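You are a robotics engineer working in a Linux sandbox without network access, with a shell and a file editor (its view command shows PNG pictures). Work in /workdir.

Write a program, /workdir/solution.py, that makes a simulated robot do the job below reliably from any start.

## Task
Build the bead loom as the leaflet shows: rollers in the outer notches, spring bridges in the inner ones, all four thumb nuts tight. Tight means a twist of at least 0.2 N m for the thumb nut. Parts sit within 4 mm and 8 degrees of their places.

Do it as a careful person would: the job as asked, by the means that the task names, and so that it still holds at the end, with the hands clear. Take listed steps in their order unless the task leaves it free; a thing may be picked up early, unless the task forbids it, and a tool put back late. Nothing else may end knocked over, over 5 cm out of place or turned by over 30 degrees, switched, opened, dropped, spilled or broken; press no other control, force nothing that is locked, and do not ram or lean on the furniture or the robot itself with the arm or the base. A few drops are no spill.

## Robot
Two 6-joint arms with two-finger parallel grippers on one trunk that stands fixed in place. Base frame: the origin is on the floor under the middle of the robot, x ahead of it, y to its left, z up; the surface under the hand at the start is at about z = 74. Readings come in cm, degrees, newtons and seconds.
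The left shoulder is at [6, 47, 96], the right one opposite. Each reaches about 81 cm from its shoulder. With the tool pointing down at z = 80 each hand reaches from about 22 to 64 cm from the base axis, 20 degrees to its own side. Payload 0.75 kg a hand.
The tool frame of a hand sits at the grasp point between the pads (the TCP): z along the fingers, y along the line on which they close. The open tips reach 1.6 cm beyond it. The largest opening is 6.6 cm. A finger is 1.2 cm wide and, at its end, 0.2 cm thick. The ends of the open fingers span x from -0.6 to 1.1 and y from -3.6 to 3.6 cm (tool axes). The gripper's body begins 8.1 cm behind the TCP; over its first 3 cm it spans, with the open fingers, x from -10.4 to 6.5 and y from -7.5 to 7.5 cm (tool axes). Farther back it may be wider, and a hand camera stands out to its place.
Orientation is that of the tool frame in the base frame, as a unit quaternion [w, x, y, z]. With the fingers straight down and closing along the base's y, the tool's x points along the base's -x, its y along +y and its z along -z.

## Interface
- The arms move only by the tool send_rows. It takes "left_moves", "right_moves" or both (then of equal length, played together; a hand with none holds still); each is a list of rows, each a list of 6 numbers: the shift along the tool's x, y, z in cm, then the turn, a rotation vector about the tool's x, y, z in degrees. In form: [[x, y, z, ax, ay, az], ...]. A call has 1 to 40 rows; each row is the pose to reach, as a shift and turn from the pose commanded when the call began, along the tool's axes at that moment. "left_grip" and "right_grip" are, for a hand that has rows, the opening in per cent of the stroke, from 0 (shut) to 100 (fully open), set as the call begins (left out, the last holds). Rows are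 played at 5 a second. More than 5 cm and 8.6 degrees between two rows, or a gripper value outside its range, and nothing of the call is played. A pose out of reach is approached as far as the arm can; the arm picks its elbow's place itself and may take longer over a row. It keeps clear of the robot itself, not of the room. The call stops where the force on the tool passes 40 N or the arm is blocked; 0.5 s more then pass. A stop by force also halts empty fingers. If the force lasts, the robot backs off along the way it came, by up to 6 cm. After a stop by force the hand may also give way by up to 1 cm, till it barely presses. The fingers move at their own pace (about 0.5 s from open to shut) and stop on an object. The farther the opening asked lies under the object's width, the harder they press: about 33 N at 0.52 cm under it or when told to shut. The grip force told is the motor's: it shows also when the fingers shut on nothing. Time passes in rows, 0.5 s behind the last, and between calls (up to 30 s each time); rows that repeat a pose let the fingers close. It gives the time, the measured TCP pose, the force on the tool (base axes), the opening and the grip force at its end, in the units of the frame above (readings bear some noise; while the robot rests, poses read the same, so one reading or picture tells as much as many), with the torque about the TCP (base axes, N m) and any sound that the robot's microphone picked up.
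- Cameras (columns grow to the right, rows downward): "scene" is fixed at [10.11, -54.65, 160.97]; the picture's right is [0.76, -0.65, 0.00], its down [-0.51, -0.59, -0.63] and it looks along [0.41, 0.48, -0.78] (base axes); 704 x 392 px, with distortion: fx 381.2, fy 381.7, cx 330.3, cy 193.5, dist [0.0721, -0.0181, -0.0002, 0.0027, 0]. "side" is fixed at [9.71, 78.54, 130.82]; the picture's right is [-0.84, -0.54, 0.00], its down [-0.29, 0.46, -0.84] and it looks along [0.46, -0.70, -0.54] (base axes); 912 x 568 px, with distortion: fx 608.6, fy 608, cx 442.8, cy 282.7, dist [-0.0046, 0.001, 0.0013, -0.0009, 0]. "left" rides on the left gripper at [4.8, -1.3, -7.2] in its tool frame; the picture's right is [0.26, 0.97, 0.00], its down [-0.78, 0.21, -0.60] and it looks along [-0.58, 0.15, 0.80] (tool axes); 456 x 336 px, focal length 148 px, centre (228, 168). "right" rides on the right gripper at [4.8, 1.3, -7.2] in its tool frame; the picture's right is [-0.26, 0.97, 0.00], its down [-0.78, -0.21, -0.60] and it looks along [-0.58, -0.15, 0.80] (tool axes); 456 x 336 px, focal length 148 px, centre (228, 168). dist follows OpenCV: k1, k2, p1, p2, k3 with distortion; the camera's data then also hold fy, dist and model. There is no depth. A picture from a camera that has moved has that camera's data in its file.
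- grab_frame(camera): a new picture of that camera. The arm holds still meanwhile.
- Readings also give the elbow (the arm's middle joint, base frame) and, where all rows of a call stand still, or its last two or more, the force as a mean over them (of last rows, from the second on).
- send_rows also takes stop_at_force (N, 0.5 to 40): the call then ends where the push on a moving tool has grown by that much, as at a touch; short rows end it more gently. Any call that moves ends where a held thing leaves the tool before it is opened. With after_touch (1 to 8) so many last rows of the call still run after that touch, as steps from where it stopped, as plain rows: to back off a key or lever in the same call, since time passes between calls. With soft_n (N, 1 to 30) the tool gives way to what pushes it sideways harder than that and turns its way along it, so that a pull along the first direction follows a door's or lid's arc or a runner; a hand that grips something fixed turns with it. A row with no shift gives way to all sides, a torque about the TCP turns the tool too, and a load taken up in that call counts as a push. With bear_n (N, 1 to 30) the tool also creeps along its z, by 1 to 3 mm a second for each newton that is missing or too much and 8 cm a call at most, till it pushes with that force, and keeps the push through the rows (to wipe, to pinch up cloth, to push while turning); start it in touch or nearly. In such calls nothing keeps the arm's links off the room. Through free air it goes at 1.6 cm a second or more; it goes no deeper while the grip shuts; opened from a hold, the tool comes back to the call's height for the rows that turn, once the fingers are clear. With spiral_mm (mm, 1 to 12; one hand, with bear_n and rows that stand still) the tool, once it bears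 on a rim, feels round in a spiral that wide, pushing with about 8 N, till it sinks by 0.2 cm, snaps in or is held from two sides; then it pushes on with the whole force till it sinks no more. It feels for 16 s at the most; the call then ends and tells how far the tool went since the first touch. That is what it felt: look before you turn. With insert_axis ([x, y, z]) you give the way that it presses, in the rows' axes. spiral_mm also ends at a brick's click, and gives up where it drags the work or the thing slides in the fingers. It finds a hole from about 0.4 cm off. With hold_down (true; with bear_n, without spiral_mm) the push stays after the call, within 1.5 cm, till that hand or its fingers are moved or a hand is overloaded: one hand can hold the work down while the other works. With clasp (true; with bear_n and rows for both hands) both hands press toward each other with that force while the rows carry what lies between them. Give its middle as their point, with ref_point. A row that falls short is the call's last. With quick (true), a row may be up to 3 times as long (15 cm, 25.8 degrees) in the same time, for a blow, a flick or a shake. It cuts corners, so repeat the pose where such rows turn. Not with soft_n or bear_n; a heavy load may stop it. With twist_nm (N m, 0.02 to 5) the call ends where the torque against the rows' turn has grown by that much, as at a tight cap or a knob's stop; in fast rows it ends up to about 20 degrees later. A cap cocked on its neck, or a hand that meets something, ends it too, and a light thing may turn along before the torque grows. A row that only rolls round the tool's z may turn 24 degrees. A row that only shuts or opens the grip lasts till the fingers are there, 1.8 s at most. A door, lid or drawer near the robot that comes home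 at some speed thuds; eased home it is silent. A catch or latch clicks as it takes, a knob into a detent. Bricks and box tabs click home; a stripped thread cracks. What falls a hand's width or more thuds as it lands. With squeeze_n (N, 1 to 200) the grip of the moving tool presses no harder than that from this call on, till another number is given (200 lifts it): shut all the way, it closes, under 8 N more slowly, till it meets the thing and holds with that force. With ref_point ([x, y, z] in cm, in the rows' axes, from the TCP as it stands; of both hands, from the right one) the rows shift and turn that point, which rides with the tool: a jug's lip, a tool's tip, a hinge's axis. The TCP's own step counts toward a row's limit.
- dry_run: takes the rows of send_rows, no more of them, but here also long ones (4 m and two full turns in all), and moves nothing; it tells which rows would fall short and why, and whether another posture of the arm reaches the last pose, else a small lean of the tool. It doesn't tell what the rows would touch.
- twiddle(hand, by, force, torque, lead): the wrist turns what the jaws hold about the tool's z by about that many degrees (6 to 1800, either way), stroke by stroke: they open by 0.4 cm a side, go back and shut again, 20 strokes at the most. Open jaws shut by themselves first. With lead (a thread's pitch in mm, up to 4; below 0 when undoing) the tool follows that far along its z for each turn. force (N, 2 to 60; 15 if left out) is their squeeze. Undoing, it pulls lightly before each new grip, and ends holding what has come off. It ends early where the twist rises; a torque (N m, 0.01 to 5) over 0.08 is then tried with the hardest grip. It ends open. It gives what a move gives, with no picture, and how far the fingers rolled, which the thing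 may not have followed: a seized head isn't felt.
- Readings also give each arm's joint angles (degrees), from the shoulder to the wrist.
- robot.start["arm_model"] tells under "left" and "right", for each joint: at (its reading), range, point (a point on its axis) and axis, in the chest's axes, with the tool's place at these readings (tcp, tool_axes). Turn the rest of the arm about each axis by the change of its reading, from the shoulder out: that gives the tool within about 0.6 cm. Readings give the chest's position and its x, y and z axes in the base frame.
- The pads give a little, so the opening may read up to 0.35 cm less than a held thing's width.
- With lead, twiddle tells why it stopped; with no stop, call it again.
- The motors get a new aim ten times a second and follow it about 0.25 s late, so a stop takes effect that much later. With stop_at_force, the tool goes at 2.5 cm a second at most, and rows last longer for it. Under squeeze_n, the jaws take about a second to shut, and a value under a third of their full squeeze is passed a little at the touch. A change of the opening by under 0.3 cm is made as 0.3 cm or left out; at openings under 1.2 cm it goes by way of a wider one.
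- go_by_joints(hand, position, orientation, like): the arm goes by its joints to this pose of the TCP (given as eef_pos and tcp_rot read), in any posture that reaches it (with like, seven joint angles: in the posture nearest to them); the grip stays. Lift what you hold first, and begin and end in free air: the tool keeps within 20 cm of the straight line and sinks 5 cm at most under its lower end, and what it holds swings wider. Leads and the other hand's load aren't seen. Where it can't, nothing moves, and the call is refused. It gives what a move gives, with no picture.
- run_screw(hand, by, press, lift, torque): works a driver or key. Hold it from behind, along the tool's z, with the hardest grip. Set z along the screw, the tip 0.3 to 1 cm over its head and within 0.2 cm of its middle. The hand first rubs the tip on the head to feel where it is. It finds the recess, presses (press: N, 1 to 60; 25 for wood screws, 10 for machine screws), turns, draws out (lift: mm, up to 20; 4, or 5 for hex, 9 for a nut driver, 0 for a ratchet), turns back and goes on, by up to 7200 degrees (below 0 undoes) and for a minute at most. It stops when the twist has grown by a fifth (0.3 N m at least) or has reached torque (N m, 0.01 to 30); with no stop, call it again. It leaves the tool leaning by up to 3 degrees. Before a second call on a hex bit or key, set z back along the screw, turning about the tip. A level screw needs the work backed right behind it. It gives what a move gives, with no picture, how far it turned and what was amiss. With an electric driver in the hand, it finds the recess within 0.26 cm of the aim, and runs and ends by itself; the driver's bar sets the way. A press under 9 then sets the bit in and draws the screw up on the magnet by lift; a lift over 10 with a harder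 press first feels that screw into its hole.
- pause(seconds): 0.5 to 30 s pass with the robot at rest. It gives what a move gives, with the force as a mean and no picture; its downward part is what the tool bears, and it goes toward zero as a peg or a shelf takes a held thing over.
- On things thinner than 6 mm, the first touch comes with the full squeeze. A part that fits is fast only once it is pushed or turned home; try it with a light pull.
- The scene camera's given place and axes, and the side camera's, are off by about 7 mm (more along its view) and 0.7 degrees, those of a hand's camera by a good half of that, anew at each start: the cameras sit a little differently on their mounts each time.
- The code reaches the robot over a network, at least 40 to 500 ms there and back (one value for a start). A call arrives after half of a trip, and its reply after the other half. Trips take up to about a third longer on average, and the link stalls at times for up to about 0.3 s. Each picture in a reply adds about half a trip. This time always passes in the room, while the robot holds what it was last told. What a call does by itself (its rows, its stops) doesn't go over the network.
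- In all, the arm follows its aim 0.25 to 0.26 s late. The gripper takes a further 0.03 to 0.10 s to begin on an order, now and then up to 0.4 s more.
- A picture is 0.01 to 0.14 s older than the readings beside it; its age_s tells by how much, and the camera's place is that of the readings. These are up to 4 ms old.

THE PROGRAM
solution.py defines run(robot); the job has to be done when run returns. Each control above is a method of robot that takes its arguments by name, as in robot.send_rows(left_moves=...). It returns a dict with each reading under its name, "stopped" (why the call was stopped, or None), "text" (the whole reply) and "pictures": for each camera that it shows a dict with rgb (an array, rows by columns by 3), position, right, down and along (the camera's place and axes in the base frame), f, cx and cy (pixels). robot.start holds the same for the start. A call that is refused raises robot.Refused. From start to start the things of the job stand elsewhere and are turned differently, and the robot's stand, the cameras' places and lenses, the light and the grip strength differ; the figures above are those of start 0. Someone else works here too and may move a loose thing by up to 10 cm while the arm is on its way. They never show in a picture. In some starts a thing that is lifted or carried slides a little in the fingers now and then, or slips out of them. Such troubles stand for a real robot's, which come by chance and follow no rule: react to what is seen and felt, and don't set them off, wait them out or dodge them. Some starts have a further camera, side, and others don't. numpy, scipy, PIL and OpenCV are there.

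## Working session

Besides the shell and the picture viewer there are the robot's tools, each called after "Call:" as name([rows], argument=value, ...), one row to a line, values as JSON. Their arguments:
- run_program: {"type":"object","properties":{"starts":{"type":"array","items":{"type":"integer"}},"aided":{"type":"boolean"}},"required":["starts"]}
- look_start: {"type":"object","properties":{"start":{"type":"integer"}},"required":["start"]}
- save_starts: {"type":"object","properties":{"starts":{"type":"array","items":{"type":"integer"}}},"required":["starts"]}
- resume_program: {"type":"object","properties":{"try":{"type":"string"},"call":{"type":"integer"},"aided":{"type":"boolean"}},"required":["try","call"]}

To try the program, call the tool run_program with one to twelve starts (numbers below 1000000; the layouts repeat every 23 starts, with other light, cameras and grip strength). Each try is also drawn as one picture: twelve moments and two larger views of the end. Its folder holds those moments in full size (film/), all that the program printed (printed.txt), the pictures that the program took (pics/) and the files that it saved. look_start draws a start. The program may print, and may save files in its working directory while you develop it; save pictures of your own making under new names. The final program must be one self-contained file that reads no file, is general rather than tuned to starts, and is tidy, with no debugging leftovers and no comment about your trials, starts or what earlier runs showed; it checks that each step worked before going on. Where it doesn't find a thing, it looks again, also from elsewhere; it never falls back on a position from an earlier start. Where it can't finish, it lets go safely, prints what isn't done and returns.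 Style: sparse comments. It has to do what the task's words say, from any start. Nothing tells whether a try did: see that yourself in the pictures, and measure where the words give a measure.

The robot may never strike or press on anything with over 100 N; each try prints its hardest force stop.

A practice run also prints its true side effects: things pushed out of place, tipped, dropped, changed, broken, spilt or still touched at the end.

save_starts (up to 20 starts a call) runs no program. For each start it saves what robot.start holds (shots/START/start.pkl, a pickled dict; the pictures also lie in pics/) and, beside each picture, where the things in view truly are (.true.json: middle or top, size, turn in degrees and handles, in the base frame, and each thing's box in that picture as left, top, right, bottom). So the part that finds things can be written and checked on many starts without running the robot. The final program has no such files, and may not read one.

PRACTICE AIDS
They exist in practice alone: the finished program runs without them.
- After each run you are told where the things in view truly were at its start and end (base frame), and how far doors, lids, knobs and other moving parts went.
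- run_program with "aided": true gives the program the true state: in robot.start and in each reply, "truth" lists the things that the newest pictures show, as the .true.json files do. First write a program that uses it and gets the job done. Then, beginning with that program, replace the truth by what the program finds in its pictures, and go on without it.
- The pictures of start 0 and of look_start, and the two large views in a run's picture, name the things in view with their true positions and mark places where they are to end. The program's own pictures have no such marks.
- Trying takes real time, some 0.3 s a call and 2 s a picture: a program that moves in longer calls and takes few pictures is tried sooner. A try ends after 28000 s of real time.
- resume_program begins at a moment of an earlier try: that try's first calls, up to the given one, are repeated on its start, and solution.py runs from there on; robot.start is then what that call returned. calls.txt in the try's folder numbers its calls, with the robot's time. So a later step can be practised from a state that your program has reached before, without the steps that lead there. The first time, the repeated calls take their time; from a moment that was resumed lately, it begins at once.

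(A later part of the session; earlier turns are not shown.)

```bash
cd /workdir; cat src/g_plan.py src/h_motion.py
```

```text
# ---------------------------------------------------------------- grasps

HANDOVER, LEAST_DEPTH = 70, 0.7


@functools.lru_cache(64)
def hand_points(opening):
    """Points on the fingers and the gripper's body, each with the room that it needs."""
    rings = np.vstack([finger(opening, s, (0, 0.4, 0.8, 1.3, 1.9, 2.6, 3.3, 4.1, 5.0)) for s in SIGNS]).reshape(-1, 4, 3)
    fingers = np.vstack([(1 - t) * rings + t * np.roll(rings, 1, 1) for t in (0, 1 / 3, 2 / 3)]).reshape(-1, 3)
    knuckles = grid(np.linspace(-2.5, 3, 5), [s * (opening / 2 + y) for s in SIGNS for y in (0.7, 2.4)], [-4.5, -6.3])
    body = [grid(np.linspace(-3, 3, 5), np.linspace(-7.5, 7.5, 11), [-8.1]), grid([-3, 3], [-7.5, 7.5], [-11]),
            grid(np.linspace(-10.4, -4, 5), np.linspace(-3, 3, 5), [-8.1]), grid([-10.4], [-3, 3], [-12]),
            grid([4.5, 6.5], np.linspace(-3, 3, 5), [-7.0]), grid([-4, 0, 4], [-4, 0, 4], [-15, -20, -24])]
    P = np.vstack([fingers] + [b.reshape(-1, 3) for b in [knuckles] + body])
    return P, np.clip(0.1 + 0.07 * (TIP[2] - P[:, 2]), 0, 0.7)


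def hand_gap(A, a_opening, B, b_opening):
    """The spare room between two hands."""
    (P, p_need), (Q, q_need) = hand_points(a_opening), hand_points(b_opening)
    return (cdist(apply(A, P), apply(B, Q)) - 3 * (p_need[:, None] + q_need)).min()


class Grasp:
    """The tool's pose on a part before and after the fingers have squared it up, and how awkward that is."""

    def __init__(self, T, hold, width, opening, cost):
        self.T, self.hold, self.width, self.opening, self.cost = T, hold, width, min(opening, OPEN), cost


def pinches(kind):
    """Closing axis, width, play of the open jaws, the fingertips' places, and cost of each way to pinch a part."""
    if kind == 'cheek':
        yield Y, 1.8, 1.6, [(0, 0, 3.0)], 0
        yield Y, 1.8, 1.4, [(x, 0, z) for x in (-1.8, 1.8) for z in (2.2, 3.2)] + [(0, 0, 3.9), (0, 0, 1.6)], 6
        yield Z, SEAT_Z, 1.3, [(x, y, SEAT_Z / 2) for x in (-0.6, 0.6) for y in (-0.3, 0.3)], 5
    elif kind == 'roller':
        yield Y, 2.2, 1.2, [(0, 0, -0.25)], 0
        yield Y, 2.2, 1.0, [(x, 0, -0.25) for x in (-2, -1, 1, 2)], 6
    elif kind == 'bridge':
        yield Y, 1.2, 1.4, [(0, 0, 1.2)], 0
        yield Y, 1.2, 1.0, [(x, 0, 1.3) for x in (-2, -1, 1, 2)], 6
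        yield Z, 2.9, 1.2, [(x, y, 1.45) for x in (-2.2, 2.2) for y in (-0.3, 0.3)], 5
    elif kind == 'bar':
        yield Y, 1.8, 1.3, [(0, 0, 0.25), (0, 0, 0.85)], 0
        yield Y, 1.8, 0.9, [(x, 0, z) for x in (-1.2, 0, 1.2) for z in (0.4, 0.7)], 6
        yield X, 5.8, 0.8, [(0, y, 0.55) for y in (-0.3, 0.3)], 10
    else:
        for yaw in range(0, 180, 15):
            yield heading(yaw), 2.54, 1.2, [(0, 0, 0.55)], 0
            yield heading(yaw), 2.54, 0.9, [(0, 0, 0.9)], 6


@functools.cache
def grasps(kind):
    out, tip = [], TIP if kind != 'nut' else np.array([0.1, 0, TIP[2]])
    skews = [(s, pose(R=rot(X * s)) @ pose(-tip)) for s in ((0, -12, 12, -24, 24) if kind != 'nut' else (0, -12, 12))]
    for axis, width, play, points, cost in pinches(kind):
        for pitch, sign in itertools.product(range(0, 360, 10), SIGNS):
            A = frame(sign * axis, rot(axis * pitch) @ (Y if axis[2] else Z))
            for point in points:
                depth = 10 - SHAPES[kind].hit(point - axis * (width / 2 - 0.12) - 10 * A[:, 2], A.T[2:])[0]
                short = max(LEAST_DEPTH - depth, 0)
                if short < 0.35:
                    T = pose(point + short * A[:, 2], A)
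                    out += [Grasp(T @ S, T @ pose(-tip), width, width + play + 0.04 * abs(skew),
                                  cost + abs(skew) + 10 * short) for skew, S in skews if abs(skew) < 20 or width < 2.5]
    return out


def symmetries(kind):
    """The turns after which a part looks the same."""
    turns = [rot(Z * t) for t in range(0, 360, 15 if kind == 'nut' else 180)]
    if kind == 'bar':
        turns += [R @ UPSIDE_DOWN for R in turns]
    return [pose(SHAPES[kind].middle - R @ SHAPES[kind].middle, R) for R in turns]


def tilt(T):
    return np.degrees(np.arccos(np.clip(-T[..., 2, 2], -1, 1)))


def spare_room(scene, T, opening, part, part_pose):
    """The room that the hand has to spare at this pose and on its way down to it."""
    P, need = hand_points(opening)
    P = apply(T, P)
    P, need = np.vstack([P, P + 1.5 * Z, P + 4 * Z]), np.tile(need, 3)
    own = part.shape.distance(apply(inv(part_pose), P)) + 0.15
    return (np.minimum(scene.room(P, part), own) - need).min()


def crowding(scene, T, opening, part, part_pose):
    spare = spare_room(scene, T, opening, part, part_pose)
    return np.inf if spare < -0.25 else 100 * max(0.1 - spare, 0) + 6 * max(0.6 - spare, 0)


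class Place:
    """Where a part may be put: a seat, a spot from which it can be taken anew, or the other hand's grasp."""

    def __init__(self, T, cost=0, seat=None, grasp=None):
        self.T, self.cost, self.seat, self.grasp = T, cost, seat, grasp

    def costs(self, arm, holds):
        """What it costs an arm to put a part here in each of these holds."""
        costs = awkwardness(arm, self.T @ holds, 55, 0.3)
        if self.seat:
            over = awkwardness(arm, shifted(self.T, (self.seat.hurdles[0][0] + 0.8) * Z) @ holds, 50, 0.3)
            costs = np.maximum(costs, over) + 0.06 * np.maximum(tilt(self.T @ holds) - 15, 0) ** 2
        if self.seat and self.seat.kind == 'cheek':
            # A cheek that is pushed from the side, or beside its bore, binds on the stud.
            aside = np.abs(holds[:, 0, :3] @ TIP + holds[:, 0, 3])
            costs += 0.12 * np.maximum(tilt(self.T @ holds) - 15, 0) ** 2 + 25 * np.maximum(aside - 0.7, 0) ** 2
        return self.cost + costs


def awkwardness(arm, T, most_tilt, most_bank):
    """The costs of tool poses; inf where the tool, or the line on which it closes, is too far out of level."""
    costs, ok = np.full(len(T), np.inf), (tilt(T) <= most_tilt) & (np.abs(T[:, 2, 1]) < most_bank)
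    if ok.any():
        costs[ok] = arm.strain(T[ok]) + 0.2 * tilt(T[ok]) + 0.004 * tilt(T[ok]) ** 2
    return costs


def putting(arm, places, holds):
    return np.array([p.costs(arm, holds) for p in places]).reshape(len(places), len(holds))


def onward(arm, kind, poses, places):
    """Roughly what it would cost an arm to take a part from each of these poses to one of the places."""
    holds = np.array([g.hold for g in grasps(kind) if g.cost < 6])
    ends = putting(arm, places, holds).min(0, initial=np.inf)
    holds, ends = holds[ends < np.inf], ends[ends < np.inf]
    return np.array([(awkwardness(arm, T @ holds, 55, 0.1) + ends).min(initial=np.inf) for T in poses])


def takings(arm, part, failures):
    """The grasps in which an arm can take a part, their costs, and the tool's poses on the part."""
    if part.on is arm:
        return [arm.grasp], np.zeros(1), inv(part.T)[None]
    options = grasps(part.kind)
    A = part.T @ np.array([g.T for g in options])
    costs = awkwardness(arm, A, 64, 0.65) + [g.cost for g in options]
    for T in failures:
        costs += 15 * (np.abs(A - T).max((1, 2)) < 0.6)
    keep = np.flatnonzero(costs < np.inf)
    return [options[i] for i in keep], costs[keep], np.array([options[i].hold for i in keep]).reshape(-1, 4, 4)


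def best_plan(scene, arm, part, places, failures):
    """The cheapest grasp that both takes a part and puts it in one of these places: cost, grasp, place."""
    options, first, holds = takings(arm, part, failures)
    costs = first + putting(arm, places, holds)
    best, at_source, budget = (np.inf, None, None), {}, 600
    for k in np.argsort(costs, axis=None):
        i, j = divmod(k, len(options))
        place, g, cost = places[i], options[j], costs[i, j]
        if cost >= best[0] or budget < 0:
            break
        if g not in at_source:
            at_source[g] = 0 if part.on is arm else crowding(scene, part.T @ g.T, g.opening, part, part.T)
            budget -= 0.25
        if cost + at_source[g] < best[0]:
            cost += at_source[g] + crowding(scene, place.T @ holds[j], g.width + 0.7, part, place.T)
            best, budget = min(best, (cost, g, place), key=lambda o: o[0]), budget - 1
    return best


def best_meeting(giver, hold, opening, taker, kind):
    """The cost and the place in the air at which the other hand takes a held part by its sides, from its top."""
    best = (np.inf, None)
    for g in grasps(kind):
        if abs(g.T[2, 1]) > 0.01 or g.T[2, 2] > -0.8 or g.cost > 6 or g.T[:3, 2] @ hold[:3, 2] > 0.501:
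            continue
        spare = hand_gap(hold, opening, g.T, g.opening)
        cost = 0.3 * tilt(g.T) + 25 * max(0.5 - spare, 0)
        if spare > -1.5 and cost < best[0]:
            axes = frame(hold[:3, 2] - g.T[:3, 2], hold[:3, 2] + g.T[:3, 2])
            turns = [rot(v) @ frame(-giver.side * Y, -Z) @ axes.T for v in itertools.product((-15, 0, 15), (0, -20, -40), [0])]
            H = np.array([pose([x, y, TABLE + 17], R) for R in turns for x in (36, 42) for y in (-6, 0, 6)])
            costs = cost + giver.strain(H @ hold) + taker.strain(H @ g.T) + taker.strain(H @ g.T @ pose(-6 * Z))
            if costs.min() < best[0]:
                best = (costs.min(), Place(H[costs.argmin()], grasp=g))
    return best


def best_handover(scene, giver, taker, part, failures, best):
    """Improves on the best plan so far, if it can, by passing a part that isn't upright to the other hand."""
    options, first, holds = takings(giver, part, failures)
    first, budget = np.where(tilt(holds) > 55, first, np.inf), 30
    for j in np.argsort(first)[:400]:
        g = options[j]
        cost = HANDOVER + first[j] + (0 if part.on is giver else crowding(scene, part.T @ g.T, g.opening, part, part.T))
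        if cost < best[0] and budget:
            more, place = best_meeting(giver, holds[j], g.opening, taker, part.kind)
            best, budget = min(best, (cost + more, g, place), key=lambda o: o[0]), budget - 1
    return best


def taking_cost(scene, arms, part, T):
    """Roughly how hard it would be to take a part if it lay in this pose."""
    best = 300
    for arm in arms:
        options, costs, _ = takings(arm, Body(part.kind, T), [])
        for rank, j in enumerate(np.argsort(costs)):
            if rank % (1 + rank // 5) == 0 and costs[j] < best - 3:
                spare = spare_room(scene, T @ options[j].T, options[j].opening, part, T)
                best = min(best, costs[j] + np.interp(spare, [-5, -0.3, 0.1, 0.6], [200, 70, 3, 0]))
    return best + 3 * max(min(arm.stretch(apply(T, part.shape.middle)) for arm in arms) - 60, 0)


def slides(scene, part):
    """How a part slides when a fingertip pushes squarely on its side: the point, the way, the motion step by step."""
    P, centre = apply(part.T, part.shape.edges[::3, :3]), part.centre()
    _, size, yaw = cv2.minAreaRect(P[:, :2].astype(np.float32))
    level, gyration = P[:, 2].min() + 0.55, np.dot(size, size) / 14
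    P[:, 2] = np.maximum(P[:, 2], level - 0.15)
    room = np.minimum(scene.room(P, part), 0.2) - 0.25
    for side, share in itertools.product(range(4), (-0.3, -0.12, 0, 0.12, 0.3)):
        way, aside = heading(yaw + 90 * side), share * size[1 - side % 2]
        start = np.r_[centre[:2], level] + aside * np.cross(way, Z) - 10 * way
        run = part.shape.hit(apply(inv(part.T), start), (way @ part.T[:3, :3])[None])[0]
        twist = np.r_[way, np.degrees(aside / gyration) * Z] / (1 + aside ** 2 / gyration)
        motions = [np.eye(4)]
        while run < np.inf and len(motions) < 16 and (scene.room(apply(motions[-1], P), part) > room).all():
            motions.append(screw(motions[-1], 0.5 * twist, centre))
            if len(motions) % 5 == 1 and apply(motions[-1], centre)[0] > min(scene.front + 8, centre[0]):
                yield start + run * way, way, motions[:]


def best_shove(scene, arms, part):
    """The cheapest push with shut fingers after which a part can be taken: cost, arm, tool poses, part's pose."""
    ways = [(np.mean([taking_cost(scene, arms, part, M @ part.T) for M in motions[-3::2]]) + 0.5 * len(motions),
             point, way, motions) for point, way, motions in slides(scene, part)]
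    best, (P, need) = (np.inf, None, None, None), hand_points(0)
    leans = [downward(swing) @ rot(Y * -lean) @ rot(Z * roll)
             for swing in range(-60, 61, 20) for lean in (10, 25, 38, 50, 60) for roll in range(-90, 91, 45)]
    for (gain, point, way, motions), arm in itertools.product(sorted(ways, key=lambda w: w[0]), arms):
        starts = np.array([pose(point - R @ TIP, R) for R in rot(Z * bearing(point - arm.shoulder)) @ leans])
        for T, cost in zip(starts, gain + awkwardness(arm, starts, 64, 1)):
            if cost >= best[0] or (scene.room(apply(T, P), part) < need - 0.5).any():
                continue
            back = next((b for b in np.arange(0, 2, 0.25)
                         if part.shape.distance(apply(inv(part.T) @ shifted(T, -b * way), P)).min() > 0), 9)
            tips = [point - (back + 0.8) * way] + [apply(M, point - back * way) for M in motions]
            poses = np.array([shifted(T, tip - point) for tip in tips])
            cost = gain + awkwardness(arm, poses, 64, 1).max() + 6 * back * (part.centre()[2] - point[2] + 0.5)
            if back < 2 and cost < best[0] and all((scene.room(apply(A, P), part) > need - 0.2).all() for A in poses):
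                cost += crowding(scene, poses[0], 0, part, part.T)
                best = min(best, (cost, arm, poses, motions[-1] @ part.T), key=lambda o: o[0])
    return best


# ---------------------------------------------------------------- moving the arms

class Arm(Chain):
    """Moves the tool to true poses, leading each joint's command through its friction."""

    FRICTION = np.array([0.14, 0.76, 0.3, 0.1, 0.1, 0.1])

    def __init__(self, link, name):
        super().__init__(link.state, name)
        self.link, self.sag, self.fix = link, np.zeros(6), np.zeros(6)
        self.held = self.grasp = self.origin = None
        self.lose_track()

    def read(self, what):
        return self.link.state[f'{self.name}_{what}']

    def reading(self):
        return reading_of(self.link.state, self.name)

    def tool(self):
        T = self.true(self.reading())
        return screw(T, self.fix, T[:3, 3])

    def wanted(self, T):
        return self.aim(screw(T, -self.fix, T[:3, 3]))

    def home(self):
        return pose([32, 40 * self.side, 98], downward(0))

    def within_reach(self, T):
        toward = unit((self.shoulder - T[:3, 3]) * [1, 1, 0])
        for _ in range(80):
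            if self.joints(self.wanted(T))[2] >= self.LIMITS[0, 2] - 4:
                break
            T = shifted(T, 0.25 * toward)
        return T

    def error(self, T, point=TIP):
        return apply(self.tool(), point) - apply(T, point)

    def settle(self, T, across, point=TIP, tries=3, upward=0.25):
        """Goes to a pose, and again till this point of the tool is that near its place."""
        for _ in range(tries):
            self.go(T, pace=1.0, hold=0)
            error = self.error(T, point)
            if np.hypot(*error[:2]) < across and abs(error[2]) < upward:
                break

    def ease(self):
        """Takes the lead out of the command, so that the joints don't creep on."""
        self.lead = np.zeros(6)
        self.link.play({self: [self.reading()] * 2}, hold=0, free=False)

    def rise(self, height, pace=1.5, **options):
        return self.go(self.within_reach(shifted(self.tool(), height * Z)), pace=pace, hold=0, **options)

    def grip(self, opening):
        self.stay(1, **self.jaws(opening))

    def jaws(self, opening):
        return {} if opening is None else {self.name + '_grip': float(np.clip(100 * opening / OPEN, 0, 100))}

    def stay(self, rows, **options):
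        reply = self.link.call('send_rows', **{self.name + '_moves': [[0.0] * 6] * rows}, **options)
        if reply['stopped'] or 'bear_n' in options:
            self.lose_track()
        return reply

    def twist(self):
        """The torque against a clockwise roll."""
        return -self.reading()[:3, 2] @ self.read('wrist_torque')

    def roll(self, by, step, sink=0.0, hold=0, **options):
        """Turns the tool about its own axis in rows of this many degrees, sinking along it."""
        n = int(abs(by) / step) + 1
        rows = [[0, 0, float(sink * t), 0, 0, float(by * t)] for t in np.minimum(np.arange(1, n + hold + 1) / n, 1)]
        reply = self.link.call('send_rows', **{self.name + '_moves': rows}, **options)
        self.command = self.joints(self.forward(self.command) @ pose(sink * Z, rot(Z * by)))
        if reply['stopped']:
            self.lose_track()
        return reply

    def line(self, A, B, pace):
        """Poses from A to B, easing in and out, with the wrist rolling the way that it can."""
        first, last = self.joints(A)[5], self.joints(B)[5]
        span = max(np.linalg.norm(B[:3, 3] - A[:3, 3]) / pace, angle(A[:3, 2], B[:3, 2]) / 6, abs(last - first) / 6)
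        n = int(span + 1) + 2 * (span > 2)
        speed = np.minimum(np.minimum(np.arange(n), np.arange(n)[::-1]) + 1, 3)
        poses = [A]
        for t in np.cumsum(speed) / speed.sum():
            T = (1 - t) * A + t * B
            T = pose(T[:3, 3], frame(poses[-1][:3, 1], T[:3, 2]))
            roll = (1 - t) * first + t * last - self.joints(T)[5]
            poses.append(T @ pose(R=rot(Z * roll)))
        return poses[1:]

    def go(self, *targets, pace=3.5, grip=None, **options):
        """Goes through these true poses in straight lines."""
        path = [self.reading()]
        for T in targets:
            path += self.line(path[-1], self.wanted(T), pace)
        return self.link.play({self: path}, **self.jaws(grip), **options)

    def commands(self, path):
        """The joint commands that take the arm along these readings."""
        q, out = self.joints(np.array(path)), [self.command]
        for before, want in zip(q, q[1:]):
            self.lead = np.clip(self.lead + (want - before) * self.FRICTION / 0.1, -self.FRICTION, self.FRICTION)
            step = want + self.lead + self.sag - out[-1]
            shift, turn = gap(self.forward(out[-1]), self.forward(out[-1] + step))
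            n = int(max(shift / 4.6, turn / 8.0)) + 1
            out += list(out[-1] + np.outer(np.arange(1, n + 1) / n, step))
        return out

    def arrive(self, origin, command, free):
        """Learns from where the arm has come to rest how its joints stick and, in free air, how they sag."""
        now, before = self.joints(self.reading()), self.joints(origin)
        rest, way = command - self.sag - now, now - before
        moved = (np.abs(self.lead) == self.FRICTION) & ((np.abs(way) > 1) | (way * np.sign(self.lead) > 0.12))
        self.command, self.lead = command, np.where(moved, self.lead, np.clip(rest, -self.FRICTION, self.FRICTION))
        if free:
            self.sag = self.sag + (rest - self.lead) * (1.0 if self.lost or np.abs(way).max() > 12 else 0.45)
            self.lost = False

    def lose_track(self):
        """After a call in which the robot chose the command itself."""
        self.command, self.lead, self.lost = self.joints(self.reading()) + self.sag, np.zeros(6), True


class Link:
    """The robot, with its latest readings."""

    def __init__(self, robot):
        self.robot, self.state = robot, dict(robot.start)

    def call(self, control, **arguments):
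        try:
            reply = getattr(self.robot, control)(**arguments)
        except self.robot.Refused as refusal:
            raise Trouble(f'the robot refused a call: {refusal}') from refusal
        self.state.update(reply)
        return reply

    def play(self, paths, hold=1, free=True, **options):
        """Takes each arm along its path of readings; free says that the tools end touching nothing."""
        courses = {arm: arm.commands(path) for arm, path in paths.items()}
        length = max(map(len, courses.values())) + hold
        for i in range(0, length - 1, 40):
            for arm, course in courses.items():
                origin, *poses = map(arm.forward, (course + course[-1:] * length)[:length][i:i + 41])
                steps = [inv(origin) @ T for T in poses]
                options[arm.name + '_moves'] = [np.r_[T[:3, 3], rotvec(T)].tolist() for T in steps]
            reply = self.call('send_rows', **options)
            if reply['stopped']:
                for arm in paths:
                    arm.lose_track()
                return reply
        for arm, path in paths.items():
            arm.arrive(path[0], courses[arm][-1], free)
        return reply
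```

```bash
cd /workdir; cat src/i_job.py
```

```text
# ---------------------------------------------------------------- looking, reaching, taking

# x, y (on the arm's own side), z, heading (outward) and forward tilt of the views that survey the table
SURVEY = [(30, 40, 97, 0, 0), (34, 24, 92, 65, 0), (33, 50, 92, 70, 0), (46, 42, 93, 75, 0), (53, 42, 94, 0, 20),
          (44, 36, 92, -10, 8), (50, 28, 93, -90, 0), (44, 15, 92, -90, 10), (36, 8, 92, -25, 10), (33, 20, 90, -10, 0)]
SAFE = TABLE + STUD_TOP + 1.8


class Worker:
    """The two arms with what they know of the table."""

    def __init__(self, robot):
        self.link, self.segment = Link(robot), Segmenter(WEIGHTS)
        self.arms = [Arm(self.link, name) for name in ('left', 'right')]
        self.scene, self.failures, self.random = None, [], np.random.default_rng(0)

    def other(self, arm):
        return self.arms[arm is self.arms[0]]

    def nearest_arm(self, point):
        return min(self.arms, key=lambda a: a.stretch(point))

    def picture(self, arm):
        picture = self.link.call('grab_frame', camera=arm.name)['pictures'][arm.name]
        if arm.mount is None:
            arm.mount = given_mount(picture, arm.reading())
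        return View(picture, arm, arm.reading(), arm.read('opening'), self.segment(picture['rgb']))

    def viewpoint(self, arm, x, y, z, yaw, lean):
        """A survey pose; while parts are missing, each time a somewhat different one."""
        T = pose([x, arm.side * y, z + 3 * bool(self.scene and y < 30)], downward(arm.side * yaw) @ rot(Y * -lean))
        for _ in range(20 if self.scene and any(map(self.scene.lacks, COUNTS)) else 0):
            other = screw(T, self.random.uniform(-1, 1, 6) * [5, 6, 1.5, 6, 6, 30], T[:3, 3])
            if arm.strain(other) < 12 and self.scene.room(apply(other, hand_points(OPEN)[0])).min() > 6:
                return other
        return T

    def survey(self):
        views = self.scene.views if self.scene else []
        views.clear()
        for arm in self.arms:
            self.park(arm)
        for arm in self.arms:
            own, arm.fix = [], np.zeros(6)
            for row in SURVEY:
                arm.go(self.viewpoint(arm, *row), grip=OPEN)
                own.append(self.picture(arm))
            arm.go(arm.home())
            if not self.scene:
                arm.mount = find_mount(own, arm.mount)
            views += own
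        self.scene = Scene(views, self.scene)

    def look(self, arm, trust=0.12, need_base=True):
        if arm.held:
            self.check_grip(arm)
        view = self.picture(arm)
        if arm.held:
            refit_held(arm.held, view, trust)
        if self.scene.update(view):
            arm.fix = offset(arm.true(view.reading), view.tool)
        elif need_base:
            raise Trouble('the base is not where it was')
        return view

    def check_grip(self, arm):
        if arm.read('opening') < 0.35:
            part, arm.held = arm.held, None
            self.scene.parts.remove(part)
            raise Trouble(f'the {part.kind} has slipped out')

    def move(self, arm, *targets, **options):
        reply = arm.go(*targets, **options)
        if arm.held:
            self.check_grip(arm)
        if reply['stopped']:
            raise Trouble('the hand was stopped: ' + reply['stopped'])

    def travel(self, arm, T, grip=None):
        """Takes the hand to a pose: straight where the way is clear, else over the top of everything."""
        P, need = hand_points(max(grip or 0, arm.read('opening')))
        if arm.held:
            P = np.vstack([P, apply(arm.held.T, arm.held.shape.edges[::4, :3])])
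            need = np.r_[need, np.full(len(P) - len(need), 0.3)]
        A = arm.tool()

        def raised(B):
            return arm.within_reach(shifted(B, Z * max(SAFE - apply(B, P)[:, 2].min(), 0)))

        def spare(stops):
            poses = [B for a, b in zip(stops, stops[1:]) for B in arm.line(a, b, 2)]
            return (self.scene.room(np.vstack([apply(B, P) for B in poses])).reshape(len(poses), -1) - need).min()

        if spare([A, T]) > (0.6 if gap(A, T)[0] < 8 else 4):
            stops = [T]
        else:
            stops = [raised(A), raised(T)]
            back = raised(pose(0.5 * (A + T)[:3, 3] * [0, 1, 1] + [38, 0, 2], downward(-20 * arm.side)))
            if spare(stops) < min(0, spare([stops[0], back, stops[1]]) - 1):
                stops.insert(1, back)
            stops.append(T)
        stops = [b for a, b in zip([A] + stops, stops) if b is stops[-1] or max(gap(a, b)) > 0.3]
        if grip is not None and len(stops) > 1:
            self.move(arm, stops.pop(0), hold=0)
        if gap(A, T)[0] > 12:
            arm.fix = np.zeros(6)
        self.move(arm, *stops, grip=grip, pace=2.5 if arm.held else 3.5)

    def park(self, arm):
        if not self.scene:
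            arm.go(arm.home(), grip=OPEN)
        elif gap(arm.tool(), arm.home())[0] > 3:
            self.travel(arm, arm.home(), None if arm.held else OPEN)

    def overlook(self, arm, T, roll):
        """Looks at the place of a grasp from just over it, with the wrist rolled this far towards its middle."""
        P, need = hand_points(OPEN)
        T = T @ pose(R=rot(Z * np.copysign(roll, -arm.joints(T)[5])))
        spot = arm.within_reach(shifted(T, 3 * Z - 4 * T[:3, 2]))
        while (self.scene.room(apply(spot, P)) - need).min() < 0.6 and spot[2, 3] < SAFE + 4:
            spot = arm.within_reach(shifted(spot, Z))
        self.travel(arm, spot, OPEN)
        return self.look(arm)

    def inspect(self, arm, part, T):
        views = [self.overlook(arm, T, roll) for roll in (70, 0)]
        if part not in self.scene.parts:
            raise Trouble(f'the {part.kind} is no longer where it was')
        self.scene.parts.remove(part)
        body, (_, fill, edges) = self.scene.locate(part.kind, part.centre(), views, part.T)
        if edges < 0.3 or fill + edges < 0.85:
            raise Trouble(f'the {part.kind} does not look as it should')
        part.T = body.T
        self.scene.parts.append(part)

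    def descend(self, arm, T, opening, height):
        """Lowers the open fingers to a grasp from this high over it."""
        self.travel(arm, arm.within_reach(shifted(T, (height + 1) * Z)), opening)
        arm.settle(shifted(T, height * Z), 0.15)
        self.move(arm, T, pace=0.8)
        if abs(arm.error(T)[2]) > 0.12 or np.linalg.norm(arm.error(T)) > 0.22:
            self.move(arm, T, free=abs(arm.error(T)[2]) < 0.3)
        if arm.error(T)[2] > 0.5:
            raise Trouble('the fingers do not get down')

    def close_on(self, arm, part, g):
        for again in (True, False):
            missed = inv(part.pose() @ g.T) @ arm.tool()
            arm.grip(0)
            if -0.45 < arm.read('opening') - g.width < 0.3:
                break
            wide = arm.read('opening') > g.width
            arm.grip(g.opening)
            if not (wide and again):
                raise Trouble(f'the fingers did not close on the {part.kind}')
            arm.rise(0.25)
        part.T = inv(shifted(g.hold, g.hold[:3, :3] @ (missed[:3, 3] * [1, 0, 1])))
        part.on, arm.held, arm.grasp = arm, part, g

    def take(self, arm, part, g):
        T = part.T @ g.T
        self.failures.append(T)
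        arm.origin = part.T
        self.descend(arm, T, g.opening, min(part.centre()[2] + part.shape.middle[2] - apply(T, TIP)[2] + 0.7, 3))
        self.close_on(arm, part, g)
        arm.rise(3)
        self.check_grip(arm)
        self.failures.pop()

    def shove(self, arm, part):
        """Pushes a part to where it is easier to take, and tells whether it did."""
        _, able, poses, T = best_shove(self.scene, [arm], part)
        if able:
            self.failures.clear()
            self.descend(arm, poses[0], 0, 2.5)
            self.move(arm, *poses[1:], pace=0.3, free=False)
            self.move(arm, poses[-3], hold=0)
            part.T = self.scene.resting(part.kind, T[:3, :3], apply(T, part.shape.middle))
            arm.rise(5)
        return bool(able)

    def release(self, arm, play=0.8):
        part, arm.held = arm.held, None
        part.T, part.on = part.pose(), None
        arm.grip(arm.read('opening') + play)
        return part

    def set_down(self, arm, T):
        part = arm.held
        self.travel(arm, arm.within_reach(shifted(T @ inv(part.T), 2.5 * Z)))
        self.look(arm, 0.06, need_base=False)
        A = T @ inv(part.T)
        self.move(arm, shifted(A, 0.5 * Z), pace=1)
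        self.move(arm, shifted(A, -0.2 * Z), pace=0.3, free=False)
        self.release(arm, 1.0)
        part.T = self.scene.resting(part.kind, T[:3, :3], part.centre())
        arm.rise(4)

    def hand_over(self, giver, place):
        part, taker, g = giver.held, self.other(giver), place.grasp
        self.park(taker)
        self.travel(giver, place.T @ inv(part.T))
        self.move(giver, place.T @ inv(part.T))
        seen = Body(part.kind, part.pose())
        self.travel(taker, seen.T @ g.T @ pose(-12 * Z), OPEN)
        for back, spread, reaches in ((6, 0.8, [16, 12, 9, 6, 4, 3, 2]), (3.5, 0.3, [7, 5, 3, 2])):
            self.move(taker, seen.T @ g.T @ pose(-back * Z), pace=1.5)
            view = self.picture(taker)
            view.tool = taker.tool()
            adjust([view], [seen], {seen: (seen.T, [spread] * 3 + [4 * spread] * 3, np.eye(3))}, reaches, play=0)
            found, length = view.support(seen, [])
            if found < 0.3 * length:
                raise Trouble(f'the other hand does not see the {part.kind}')
        self.move(taker, seen.T @ g.T, pace=0.8, grip=g.opening + 0.6)
        taker.settle(seen.T @ g.T, 0.2, tries=2)
        self.check_grip(giver)
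        self.close_on(taker, seen, g)
        part.on, part.T, taker.held, giver.held = taker, seen.T, part, None
        taker.origin = giver.origin
        giver.grip(giver.read('opening') + 1.4)
        giver.go(giver.tool() @ pose(-7 * Z), pace=1.2)
        self.park(giver)
        self.look(taker, 0)
```

```bash
cd /workdir; cat src/j_build.py src/k_seat.py
```

```text
# ---------------------------------------------------------------- the job

STUDS = np.array([(s * STUD_X, t * STUD_Y, 0) for s in SIGNS for t in SIGNS])
BAR_Z = POCKET + SEAT_Z
NUT_Z = BAR_Z + 1.1
# The heights over its seat at which a part may catch on its way down, each with the turn that takes it past.
HURDLES = {'cheek': [(STUD_TOP - POCKET, 0), (PLATE - POCKET, 0)], 'roller': [(1.45, 0), (0.5, 0)],
           'bridge': [(SEAT_Z - NOTCH_Z, 0)], 'bar': [(STUD_TOP - BAR_Z, 0), (1.6, 6), (0.67, -3)],
           'nut': [(STUD_TOP - NUT_Z, 0)]}
# The turns, in its own axes, with which a part may lie caught over its seat.
ASKEW = {'cheek': [5 * Y, 10 * Z, 22 * Z, 40 * Z, 70 * Z], 'roller': [5 * Y, 5 * Z], 'bridge': [5 * Y, 8 * X],
         'bar': [5 * Y, 10 * Z, 22 * Z, 40 * Z, 70 * Z], 'nut': []}
THREAD, PITCH = 0.63, 0.1
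NUT_GRIP, NUT_OPENING, STROKE = 8.42, 3.5, 324
# heading and length of a shift, and a turn
WIGGLE = [(0, 0, 3), (0, 0, -3), (90, 0.2, 2), (0, 0.25, -2), (270, 0.2, 2), (180, 0.25, -2), (90, 0.1, 0)]


class Seat:
    """A part's place on the base."""

    def __init__(self, kind, x, y, z):
        self.kind, self.hurdles, self.rest = kind, HURDLES[kind], THREAD * (kind == 'nut')
        self.part, self.threaded, self.tight = None, False, False
        self.T = pose((x, y, z), rot(Z * 90 * (y == 0)))


def all_seats():
    return ([Seat('cheek', x, y, POCKET) for x, y, _ in STUDS]
            + [Seat('roller', s * (STUD_X + NOTCH_X), 0, POCKET + NOTCH_Z + 0.39) for s in SIGNS]
            + [Seat('bridge', s * (STUD_X - NOTCH_X), 0, POCKET + NOTCH_Z) for s in SIGNS]
            + [Seat('bar', x, y, BAR_Z) for x, y, _ in STUDS]
            + [Seat('nut', x, y, NUT_Z) for x, y, _ in STUDS])


def on_table(states, P):
    """Points of the base, for each of its states (x, y, yaw)."""
    x, y, yaw = (states[..., i, None] for i in range(3))
    flat = x + 1j * y + np.exp(1j * np.radians(yaw)) * (P[:, 0] + 1j * P[:, 1])
    return np.stack([flat.real, flat.imag, TABLE + P[:, 2] + 0 * x], -1)


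class Job(Worker):
    def __init__(self, robot):
        super().__init__(robot)
        self.seats, self.detours, self.base_moves = all_seats(), 0, 0

    # ---- bringing the base within reach

    def base_state(self):
        return np.r_[self.scene.base.T[:2, 3], rotvec(self.scene.base.T)[2]]

    def base_stretch(self, states):
        P = on_table(states, STUDS + 12 * Z)
        return np.min([arm.stretch(P) for arm in self.arms], 0).max(-1)

    def base_is_placed(self):
        now = self.base_state()
        lenient = bool(self.scene.seated()) or self.base_moves > 2
        return (self.base_stretch(now) < 57.3 + 1.7 * lenient and abs(abs(now[2]) - 90) < 25 + 15 * lenient
                and now[0] > self.scene.front + 4)

    def base_route(self):
        """States of the base that lead to where each arm reaches one end, brushing as little as can be."""
        scene, now = self.scene, self.base_state()
        G = grid(*AREA, TABLE + np.array([0.6, 1.6])).reshape(-1, 3)
        taken = (scene.room(G, scene.base) < 0.1).reshape(len(AREA[0]), -1, 2).any(2)
        field = CELL * (ndimage.distance_transform_edt(~taken) - ndimage.distance_transform_edt(taken))
        rim = scene.base.shape.edges[scene.base.shape.edges[:, 2] == 0][::3]

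        def clash(states):
            cells = (on_table(states, rim)[..., :2] - G[0, :2]) / CELL
            room = ndimage.map_coordinates(field, np.moveaxis(cells, -1, 0), order=1, mode='nearest').min(-1)
            return 2 * np.maximum(1.5 - room, 0) ** 2 + np.maximum(scene.front + 8 - states[..., 0], 0) ** 2

        def path(vias, goal, n):
            t = np.linspace(0, 1, n)[:, None]
            return (1 - t) ** 2 * now + 2 * t * (1 - t) * vias[..., None, :] + t ** 2 * goal

        routes = []
        for yaw in (-270, -90, 90, 270):
            if abs(yaw - now[2]) < 110:
                goals = grid(np.arange(26, 46.0), np.arange(-14, 15.0), yaw + np.arange(-10, 11, 5)).reshape(-1, 3)
                costs = (2 * clash(goals) + np.maximum(self.base_stretch(goals) - 54, 0) ** 2
                         + np.linalg.norm((goals - now) * [0.1, 0.1, 0.01], axis=1) + 0.05 * np.abs(goals[:, 2] - yaw))
                goal = goals[costs.argmin()]
                bends = grid(*[np.arange(-12, 13, 2)] * 2, np.linspace(-0.5, 0.5, 5) * (goal - now)[2]).reshape(-1, 3)
                vias = (now + goal) / 2 + bends
                clashes = clash(path(vias, goal, 16))
                costs = clashes.max(1) + clashes.mean(1) + np.linalg.norm(bends * [0.1, 0.1, 0.01], axis=1)
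                n = int(np.linalg.norm((goal - now) * [1.5, 1.5, 0.4]) + np.abs(bends[costs.argmin(), :2]).sum()) + 4
                routes.append((costs.min() + 0.03 * abs(yaw - now[2]), path(vias[costs.argmin()], goal, n)))
        return min(routes, key=lambda r: r[0])[1]

    def handles(self, arm, route):
        """Ways for an arm to hold a stud along a route: how far it gets, cost, which stud, the tool's poses."""
        base, start, out = self.scene.base, self.scene.base.T, []
        P, need = hand_points(3.2)
        for k, stud in enumerate(STUDS):
            tops = [b.T[2, 3] + (0.9 if b.kind == 'nut' else b.shape.high[2] + 0.4) for b in self.scene.seated()
                    if np.hypot(*(b.T[:3, 3] - stud)[:2]) < 1]
            points = on_table(route, (stud + max(tops + [3.8]) * Z)[None])[:, 0]
            radial = bearing(points[len(route) // 2] - arm.shoulder)
            for swing, lean in itertools.product((-30, 0, 30), (10, 25, 40, 50)):
                R = downward(radial + swing) @ rot(Y * -lean)
                poses = np.array([pose(p - R @ (TIP - 0.01 * lean * Z), R) for p in points])
                strain, reached = arm.strain(poses), 0
                for i in list(range(0, len(route) - 1, 4)) + [len(route) - 1]:
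                    base.T = pose([*route[i, :2], TABLE], rot(Z * route[i, 2]))
                    if np.isinf(strain[i]) or (self.scene.room(apply(poses[i], P)) - need).min() < 0.1:
                        break
                    reached = i
                base.T = start
                if reached:
                    out.append((reached, strain[:reached + 1].max() + 0.1 * abs(lean - 25) + 0.05 * abs(swing), k, poses))
        return out

    def move_base(self):
        """Slides the base with a stud in each hand, or in one where only one arm reaches it."""
        route, self.base_moves = self.base_route(), self.base_moves + 1
        choices = [self.handles(arm, route) for arm in self.arms]
        best = (np.inf, {})
        for pair in itertools.product(*choices):
            (a_end, a_cost, a_stud, A), (b_end, b_cost, b_stud, B) = pair
            cost = a_cost + b_cost - 0.5 * np.linalg.norm(STUDS[a_stud] - STUDS[b_stud])
            ends = range(min(a_end, b_end), 0, -4) if a_stud != b_stud else ()
            if ends and cost - 100 * ends[0] / len(route) < best[0]:
                clear = [hand_gap(A[i], 3.2, B[i], 3.2) > 1 for i in range(0, ends[0] + 4, 4) if i < len(route)]
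                end = ends[0] if all(clear) else 4 * (clear.index(False) - 1)
                if end > 0 and cost - 100 * end / len(route) < best[0]:
                    best = (cost - 100 * end / len(route), dict(zip(self.arms, (A[:end + 1], B[:end + 1]))))
        if not best[1]:
            singles = [(cost - end, arm, poses[:min(end, 10) + 1]) for arm, options in zip(self.arms, choices)
                       for end, cost, _, poses in options]
            if not singles:
                raise Trouble('no hand gets at the base')
            best = (0, dict([min(singles, key=lambda o: o[0])[1:]]))
        holds, planned = best[1], self.scene.base.T
        for arm, poses in holds.items():
            self.travel(arm, arm.within_reach(shifted(poses[0], 7 * Z - 3 * poses[0][:3, 2])), OPEN)
            self.look(arm)
            shift = apply(self.scene.base.T @ inv(planned), apply(poses[0], TIP)) - apply(poses[0], TIP)
            self.move(arm, arm.within_reach(shifted(poses[0], shift + 6 * Z)), hold=0, grip=3.6)
            self.move(arm, shifted(poses[0], shift), pace=1.5)
            arm.grip(0)
            if arm.read('opening') < 0.25:
                raise Trouble('the fingers did not close on the stud')
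        paths = {arm: [arm.reading()] + [arm.wanted(shifted(T, arm.error(poses[0]))) for T in poses[1:]]
                 for arm, poses in holds.items()}
        self.link.play(paths, free=False)
        for arm in holds:
            arm.grip(arm.read('opening') + 1.6)
        for arm in list(holds)[::-1]:
            arm.rise(7)
            arm.go(arm.home(), grip=OPEN)
        self.survey()

    # ---- choosing what to do next

    def open_seats(self, kind):
        return [seat for seat in self.seats if seat.kind == kind and not seat.part]

    def owner(self, seat):
        return self.nearest_arm(apply(self.scene.base.T, seat.T[:3, 3]))

    def seat_places(self, arm, kind):
        return [Place(self.scene.base.T @ seat.T @ S, 35 * (self.owner(seat) is not arm), seat)
                for seat in self.open_seats(kind) for S in symmetries(kind)]

    def spare_places(self, arm, part):
        """Spots where a part can be put so as to be taken better, by an arm that has a seat left for it."""
        kind, scene = part.kind, self.scene
        takers = {self.owner(seat) for seat in self.open_seats(kind)} or {arm}
        spots = scene.free_spots(part.shape.high[0] + 0.3, part)
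        if not len(spots):
            return []
        costs = (np.maximum(np.min([a.stretch(spots + 4 * Z) for a in takers], 0) - 52, 0) ** 2
                 + np.maximum(arm.stretch(spots + 4 * Z) - 52, 0) ** 2 + 2 * np.maximum(scene.front + 14 - spots[:, 0], 0)
                 + 0.05 * np.linalg.norm(spots - part.centre(), axis=1) + np.maximum(6 - scene.clutter(spots + 9 * Z) / 2, 0)
                 + 3 * (spots[:, 2] == TABLE) + 40 * (spots[:, 2] > TABLE + MAT) + 10 * self.detours
                 + self.random.uniform(0, 3 * self.detours, len(spots)))
        chosen = []
        for _ in range(5):
            chosen.append((spots[costs.argmin()], costs.min()))
            costs[np.linalg.norm(spots - chosen[-1][0], axis=1) < 7] += 1000
        places = []
        for rest in STAGES[kind]:
            turns = symmetries(kind)[::6 if kind == 'nut' else 1][:1 if rest is UPRIGHT and kind != 'bar' else 4]
            poses = [scene.resting(kind, rot(Z * yaw) @ rest, spot) for spot, _ in chosen for yaw in range(0, 360, 30)]
            ahead = np.min([onward(a, kind, poses, places if rest is ON_SIDE else self.seat_places(a, kind))
                            for a in takers], 0)
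            ahead = np.minimum(ahead, 150) if rest is UPRIGHT else ahead + 15
            places += [Place(T @ S, 45 + chosen[i // 12][1] + ahead[i]) for i, T in enumerate(poses) for S in turns
                       if ahead[i] < np.inf]
        return places

    def plan(self, arm, part, enough=50):
        best = best_plan(self.scene, arm, part, self.seat_places(arm, part.kind), self.failures)
        if best[0] > enough and takings(arm, part, [])[0]:
            places = [place for place in self.spare_places(arm, part) if place.cost < best[0]]
            best = min(best, best_plan(self.scene, arm, part, places, self.failures), key=lambda o: o[0])
        if best[0] > max(enough, HANDOVER):
            best = best_handover(self.scene, arm, self.other(arm), part, self.failures, best)
        return best

    def fit_part(self, kind):
        """Takes the handiest loose part of this kind to a seat, or a step nearer to one."""
        parts = [b for b in self.scene.loose() if b.kind == kind]
        if not parts:
            raise Trouble(f'no loose {kind} is in sight')
        for enough in (np.inf, 50):
            (cost, g, place), arm, part = min(((self.plan(a, b, enough), a, b) for a in self.arms for b in parts),
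                                              key=lambda o: o[0][0])
            if cost <= 50:
                break
        if g:
            poses = [part.T @ g.T]
        else:
            (_, arm, poses, _), part = min(((best_shove(self.scene, self.arms, b), b) for b in parts),
                                           key=lambda o: o[0][0])
        if not arm:
            raise Trouble(f'there is no way to take a {kind}')
        self.park(self.other(arm))
        self.inspect(arm, part, poses[0])
        _, g, place = self.plan(arm, part)
        misses = sum(np.linalg.norm(apply(T, TIP) - part.centre()) < part.shape.radius + 1 for T in self.failures)
        if (not g or misses > 1) and self.shove(arm, part):
            return
        if not g:
            raise Trouble(f'there is no way to take the {kind}')
        self.take(arm, part, g)
        self.look(arm, 0)
        self.deliver(arm)

    def deliver(self, arm):
        _, _, place = self.plan(arm, arm.held, 70)
        if not place:
            raise Trouble(f'there is nowhere to put the {arm.held.kind}')
        if place.seat:
            self.insert(arm, place.seat, inv(self.scene.base.T) @ place.T)
            self.detours = 0
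        elif place.grasp:
            self.hand_over(arm, place)
            self.deliver(self.other(arm))
        else:
            self.set_down(arm, place.T)
            self.detours += 1

    # ---- seating a part

    def misfit(self, part, local):
        """Shift and turn of a part from a place on the base, in the base's axes."""
        return offset(local, inv(self.scene.base.T) @ part.pose(), part.shape.middle)

    def insert(self, arm, seat, local):
        """Lowers the held part into its seat, hurdle by hurdle; where it catches, it backs up and tries anew."""
        part, kind = arm.held, seat.kind
        hurdles, rest, planned = seat.hurdles, seat.rest, part.T
        middle, (sx, sy, _) = apply(local, part.shape.middle), np.sign(seat.T[:3, 3])
        foot, tries = apply(inv(local), seat.T[:3, 3]), collections.Counter()

        def at(height, turn=0, shift=0 * Z):
            return self.scene.base.T @ screw(local, np.r_[shift + height * Z, -sx * sy * turn * Z], middle) @ inv(part.T)

        def height():
            return self.misfit(part, local)[2]

        def look(trust=0.12):
            self.look(arm, trust)
            slide, swing = gap(inv(planned), inv(part.T))
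            if swing > 25 or slide > 0.8 and crowding(self.scene, at(0), arm.read('opening'), part, at(0) @ part.T) > 99:
                raise Trouble(f'the {kind} has shifted in the fingers')

        def hover(over, turn, shift):
            look()
            arm.settle(at(over, turn, shift), 0.07, apply(part.T, foot), 4)

        def push(level, turn, shift):
            for depth in (0.5, 0.85):
                self.move(arm, at(max(level - depth, 0.15 - 0.6 * depth), turn, shift), pace=0.25, free=False)
                if height() < level - 0.3:
                    return True
            return False

        def wiggle(goal, turn):
            self.move(arm, *[at(goal, turn + t, r * heading(a)) for a, r, t in WIGGLE], at(goal, turn), free=False)

        def press_home():
            for depth in (0.35, 0.8, 1.25):
                self.move(arm, at(rest - depth), pace=0.25, free=False)
                if height() > rest - depth + 0.17:
                    break
            look()
            error = self.misfit(part, local)
            return error[2] < rest + 0.25 and (np.hypot(*error[3:5]) < 4 or kind in ('roller', 'nut'))

        def pass_hurdle(level, turn):
            entry, attempt = level == hurdles[0][0], tries[level]
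            tries[level] += 1
            shift = 0.08 * sy * Y * (turn != 0) + 0.12 * heading(130 * attempt) * (attempt > 1)
            if entry or attempt:
                self.move(arm, at(level + 0.45, turn, shift), pace=0.5)
                hover(level + 0.35, turn, shift)
            else:
                self.move(arm, at(level + 0.3, turn, shift), pace=1.0, free=False, hold=0)
            if push(level, turn, shift):
                return True
            if entry and sy:
                arm.stay(2, bear_n=6, spiral_mm=4, insert_axis=(-arm.tool()[2, :3]).tolist())
            else:
                wiggle(max(level - 0.55, -0.15), turn)
            if np.hypot(*arm.read('wrist_force')[:2]) > 17:
                raise Trouble(f'the {kind} binds')
            look()
            return height() < level - 0.27

        self.travel(arm, arm.within_reach(at(hurdles[0][0] + 1.6)))
        look()
        for _ in range(3):
            for level, turn in hurdles:
                if height() > level - 0.27 and not any(pass_hurdle(level, turn) for _ in range(4)):
                    raise Trouble(f'the {kind} does not go into its seat')
            if press_home():
                break
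            wiggle(rest - 0.15, 0)
            if press_home():
                break
            self.move(arm, shifted(arm.tool(), 0.6 * Z), pace=0.5)
            look(0.04)
        else:
            raise Trouble(f'the {kind} does not sit down')
        self.release(arm)
        part.on, part.T, seat.part = self.scene.base, shifted(local, rest * Z), part
        hold = arm.tool()
        arm.rise(3)
        self.check_seat(seat, [self.overlook(arm, hold, roll) for roll in (0, 80)])

    def seen_pose(self, part, views):
        """Where the views show a seated part, as it should lie or caught higher, and the share of it that is there."""
        others, middle = [b for b in self.scene.bodies() if b is not part], apply(part.T, part.shape.middle)
        guesses = [(lift, 0 * Z) for lift in (0, 0.45, 0.85, 1.35)]
        guesses += [(0.5, s * turn) for s in SIGNS for turn in ASKEW[part.kind]]
        results = []
        for lift, turn in guesses:
            body = Body(part.kind, screw(part.T, np.r_[lift * Z, part.T[:3, :3] @ turn], middle), part.on)
            play = 6 if turn[2] else 3
            prior = (body.T, [0.12, 0.12, 0.08 + 0.1 * lift, play / 2, play / 2, play], np.eye(3))
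            adjust(views, [body], {body: prior}, [play, 3, 2], others, play=0)
            found, length = np.sum([v.support(body, others) for v in views], 0)
            there, visible = np.sum([v.fill(body, others) for v in views], 0)
            share = (there + 0.3 * 0.05) / (visible + 0.05)
            results.append((found + (0.3 * share - 0.65 - 0.12 * (lift > 0)) * length, body.T, share))
        return max(results, key=lambda r: r[0])[1:]

    def check_seat(self, seat, views, least=0.12):
        """Counts a part as loose again unless it sits in its seat."""
        part = seat.part
        T, share = self.seen_pose(part, views)
        if share < least:
            seat.part = None
            self.scene.parts.remove(part)
        elif offset(part.T, T, part.shape.middle)[2] > 0.3 and not seat.threaded:
            seat.part, part.on, part.T = None, None, self.scene.base.T @ T
```

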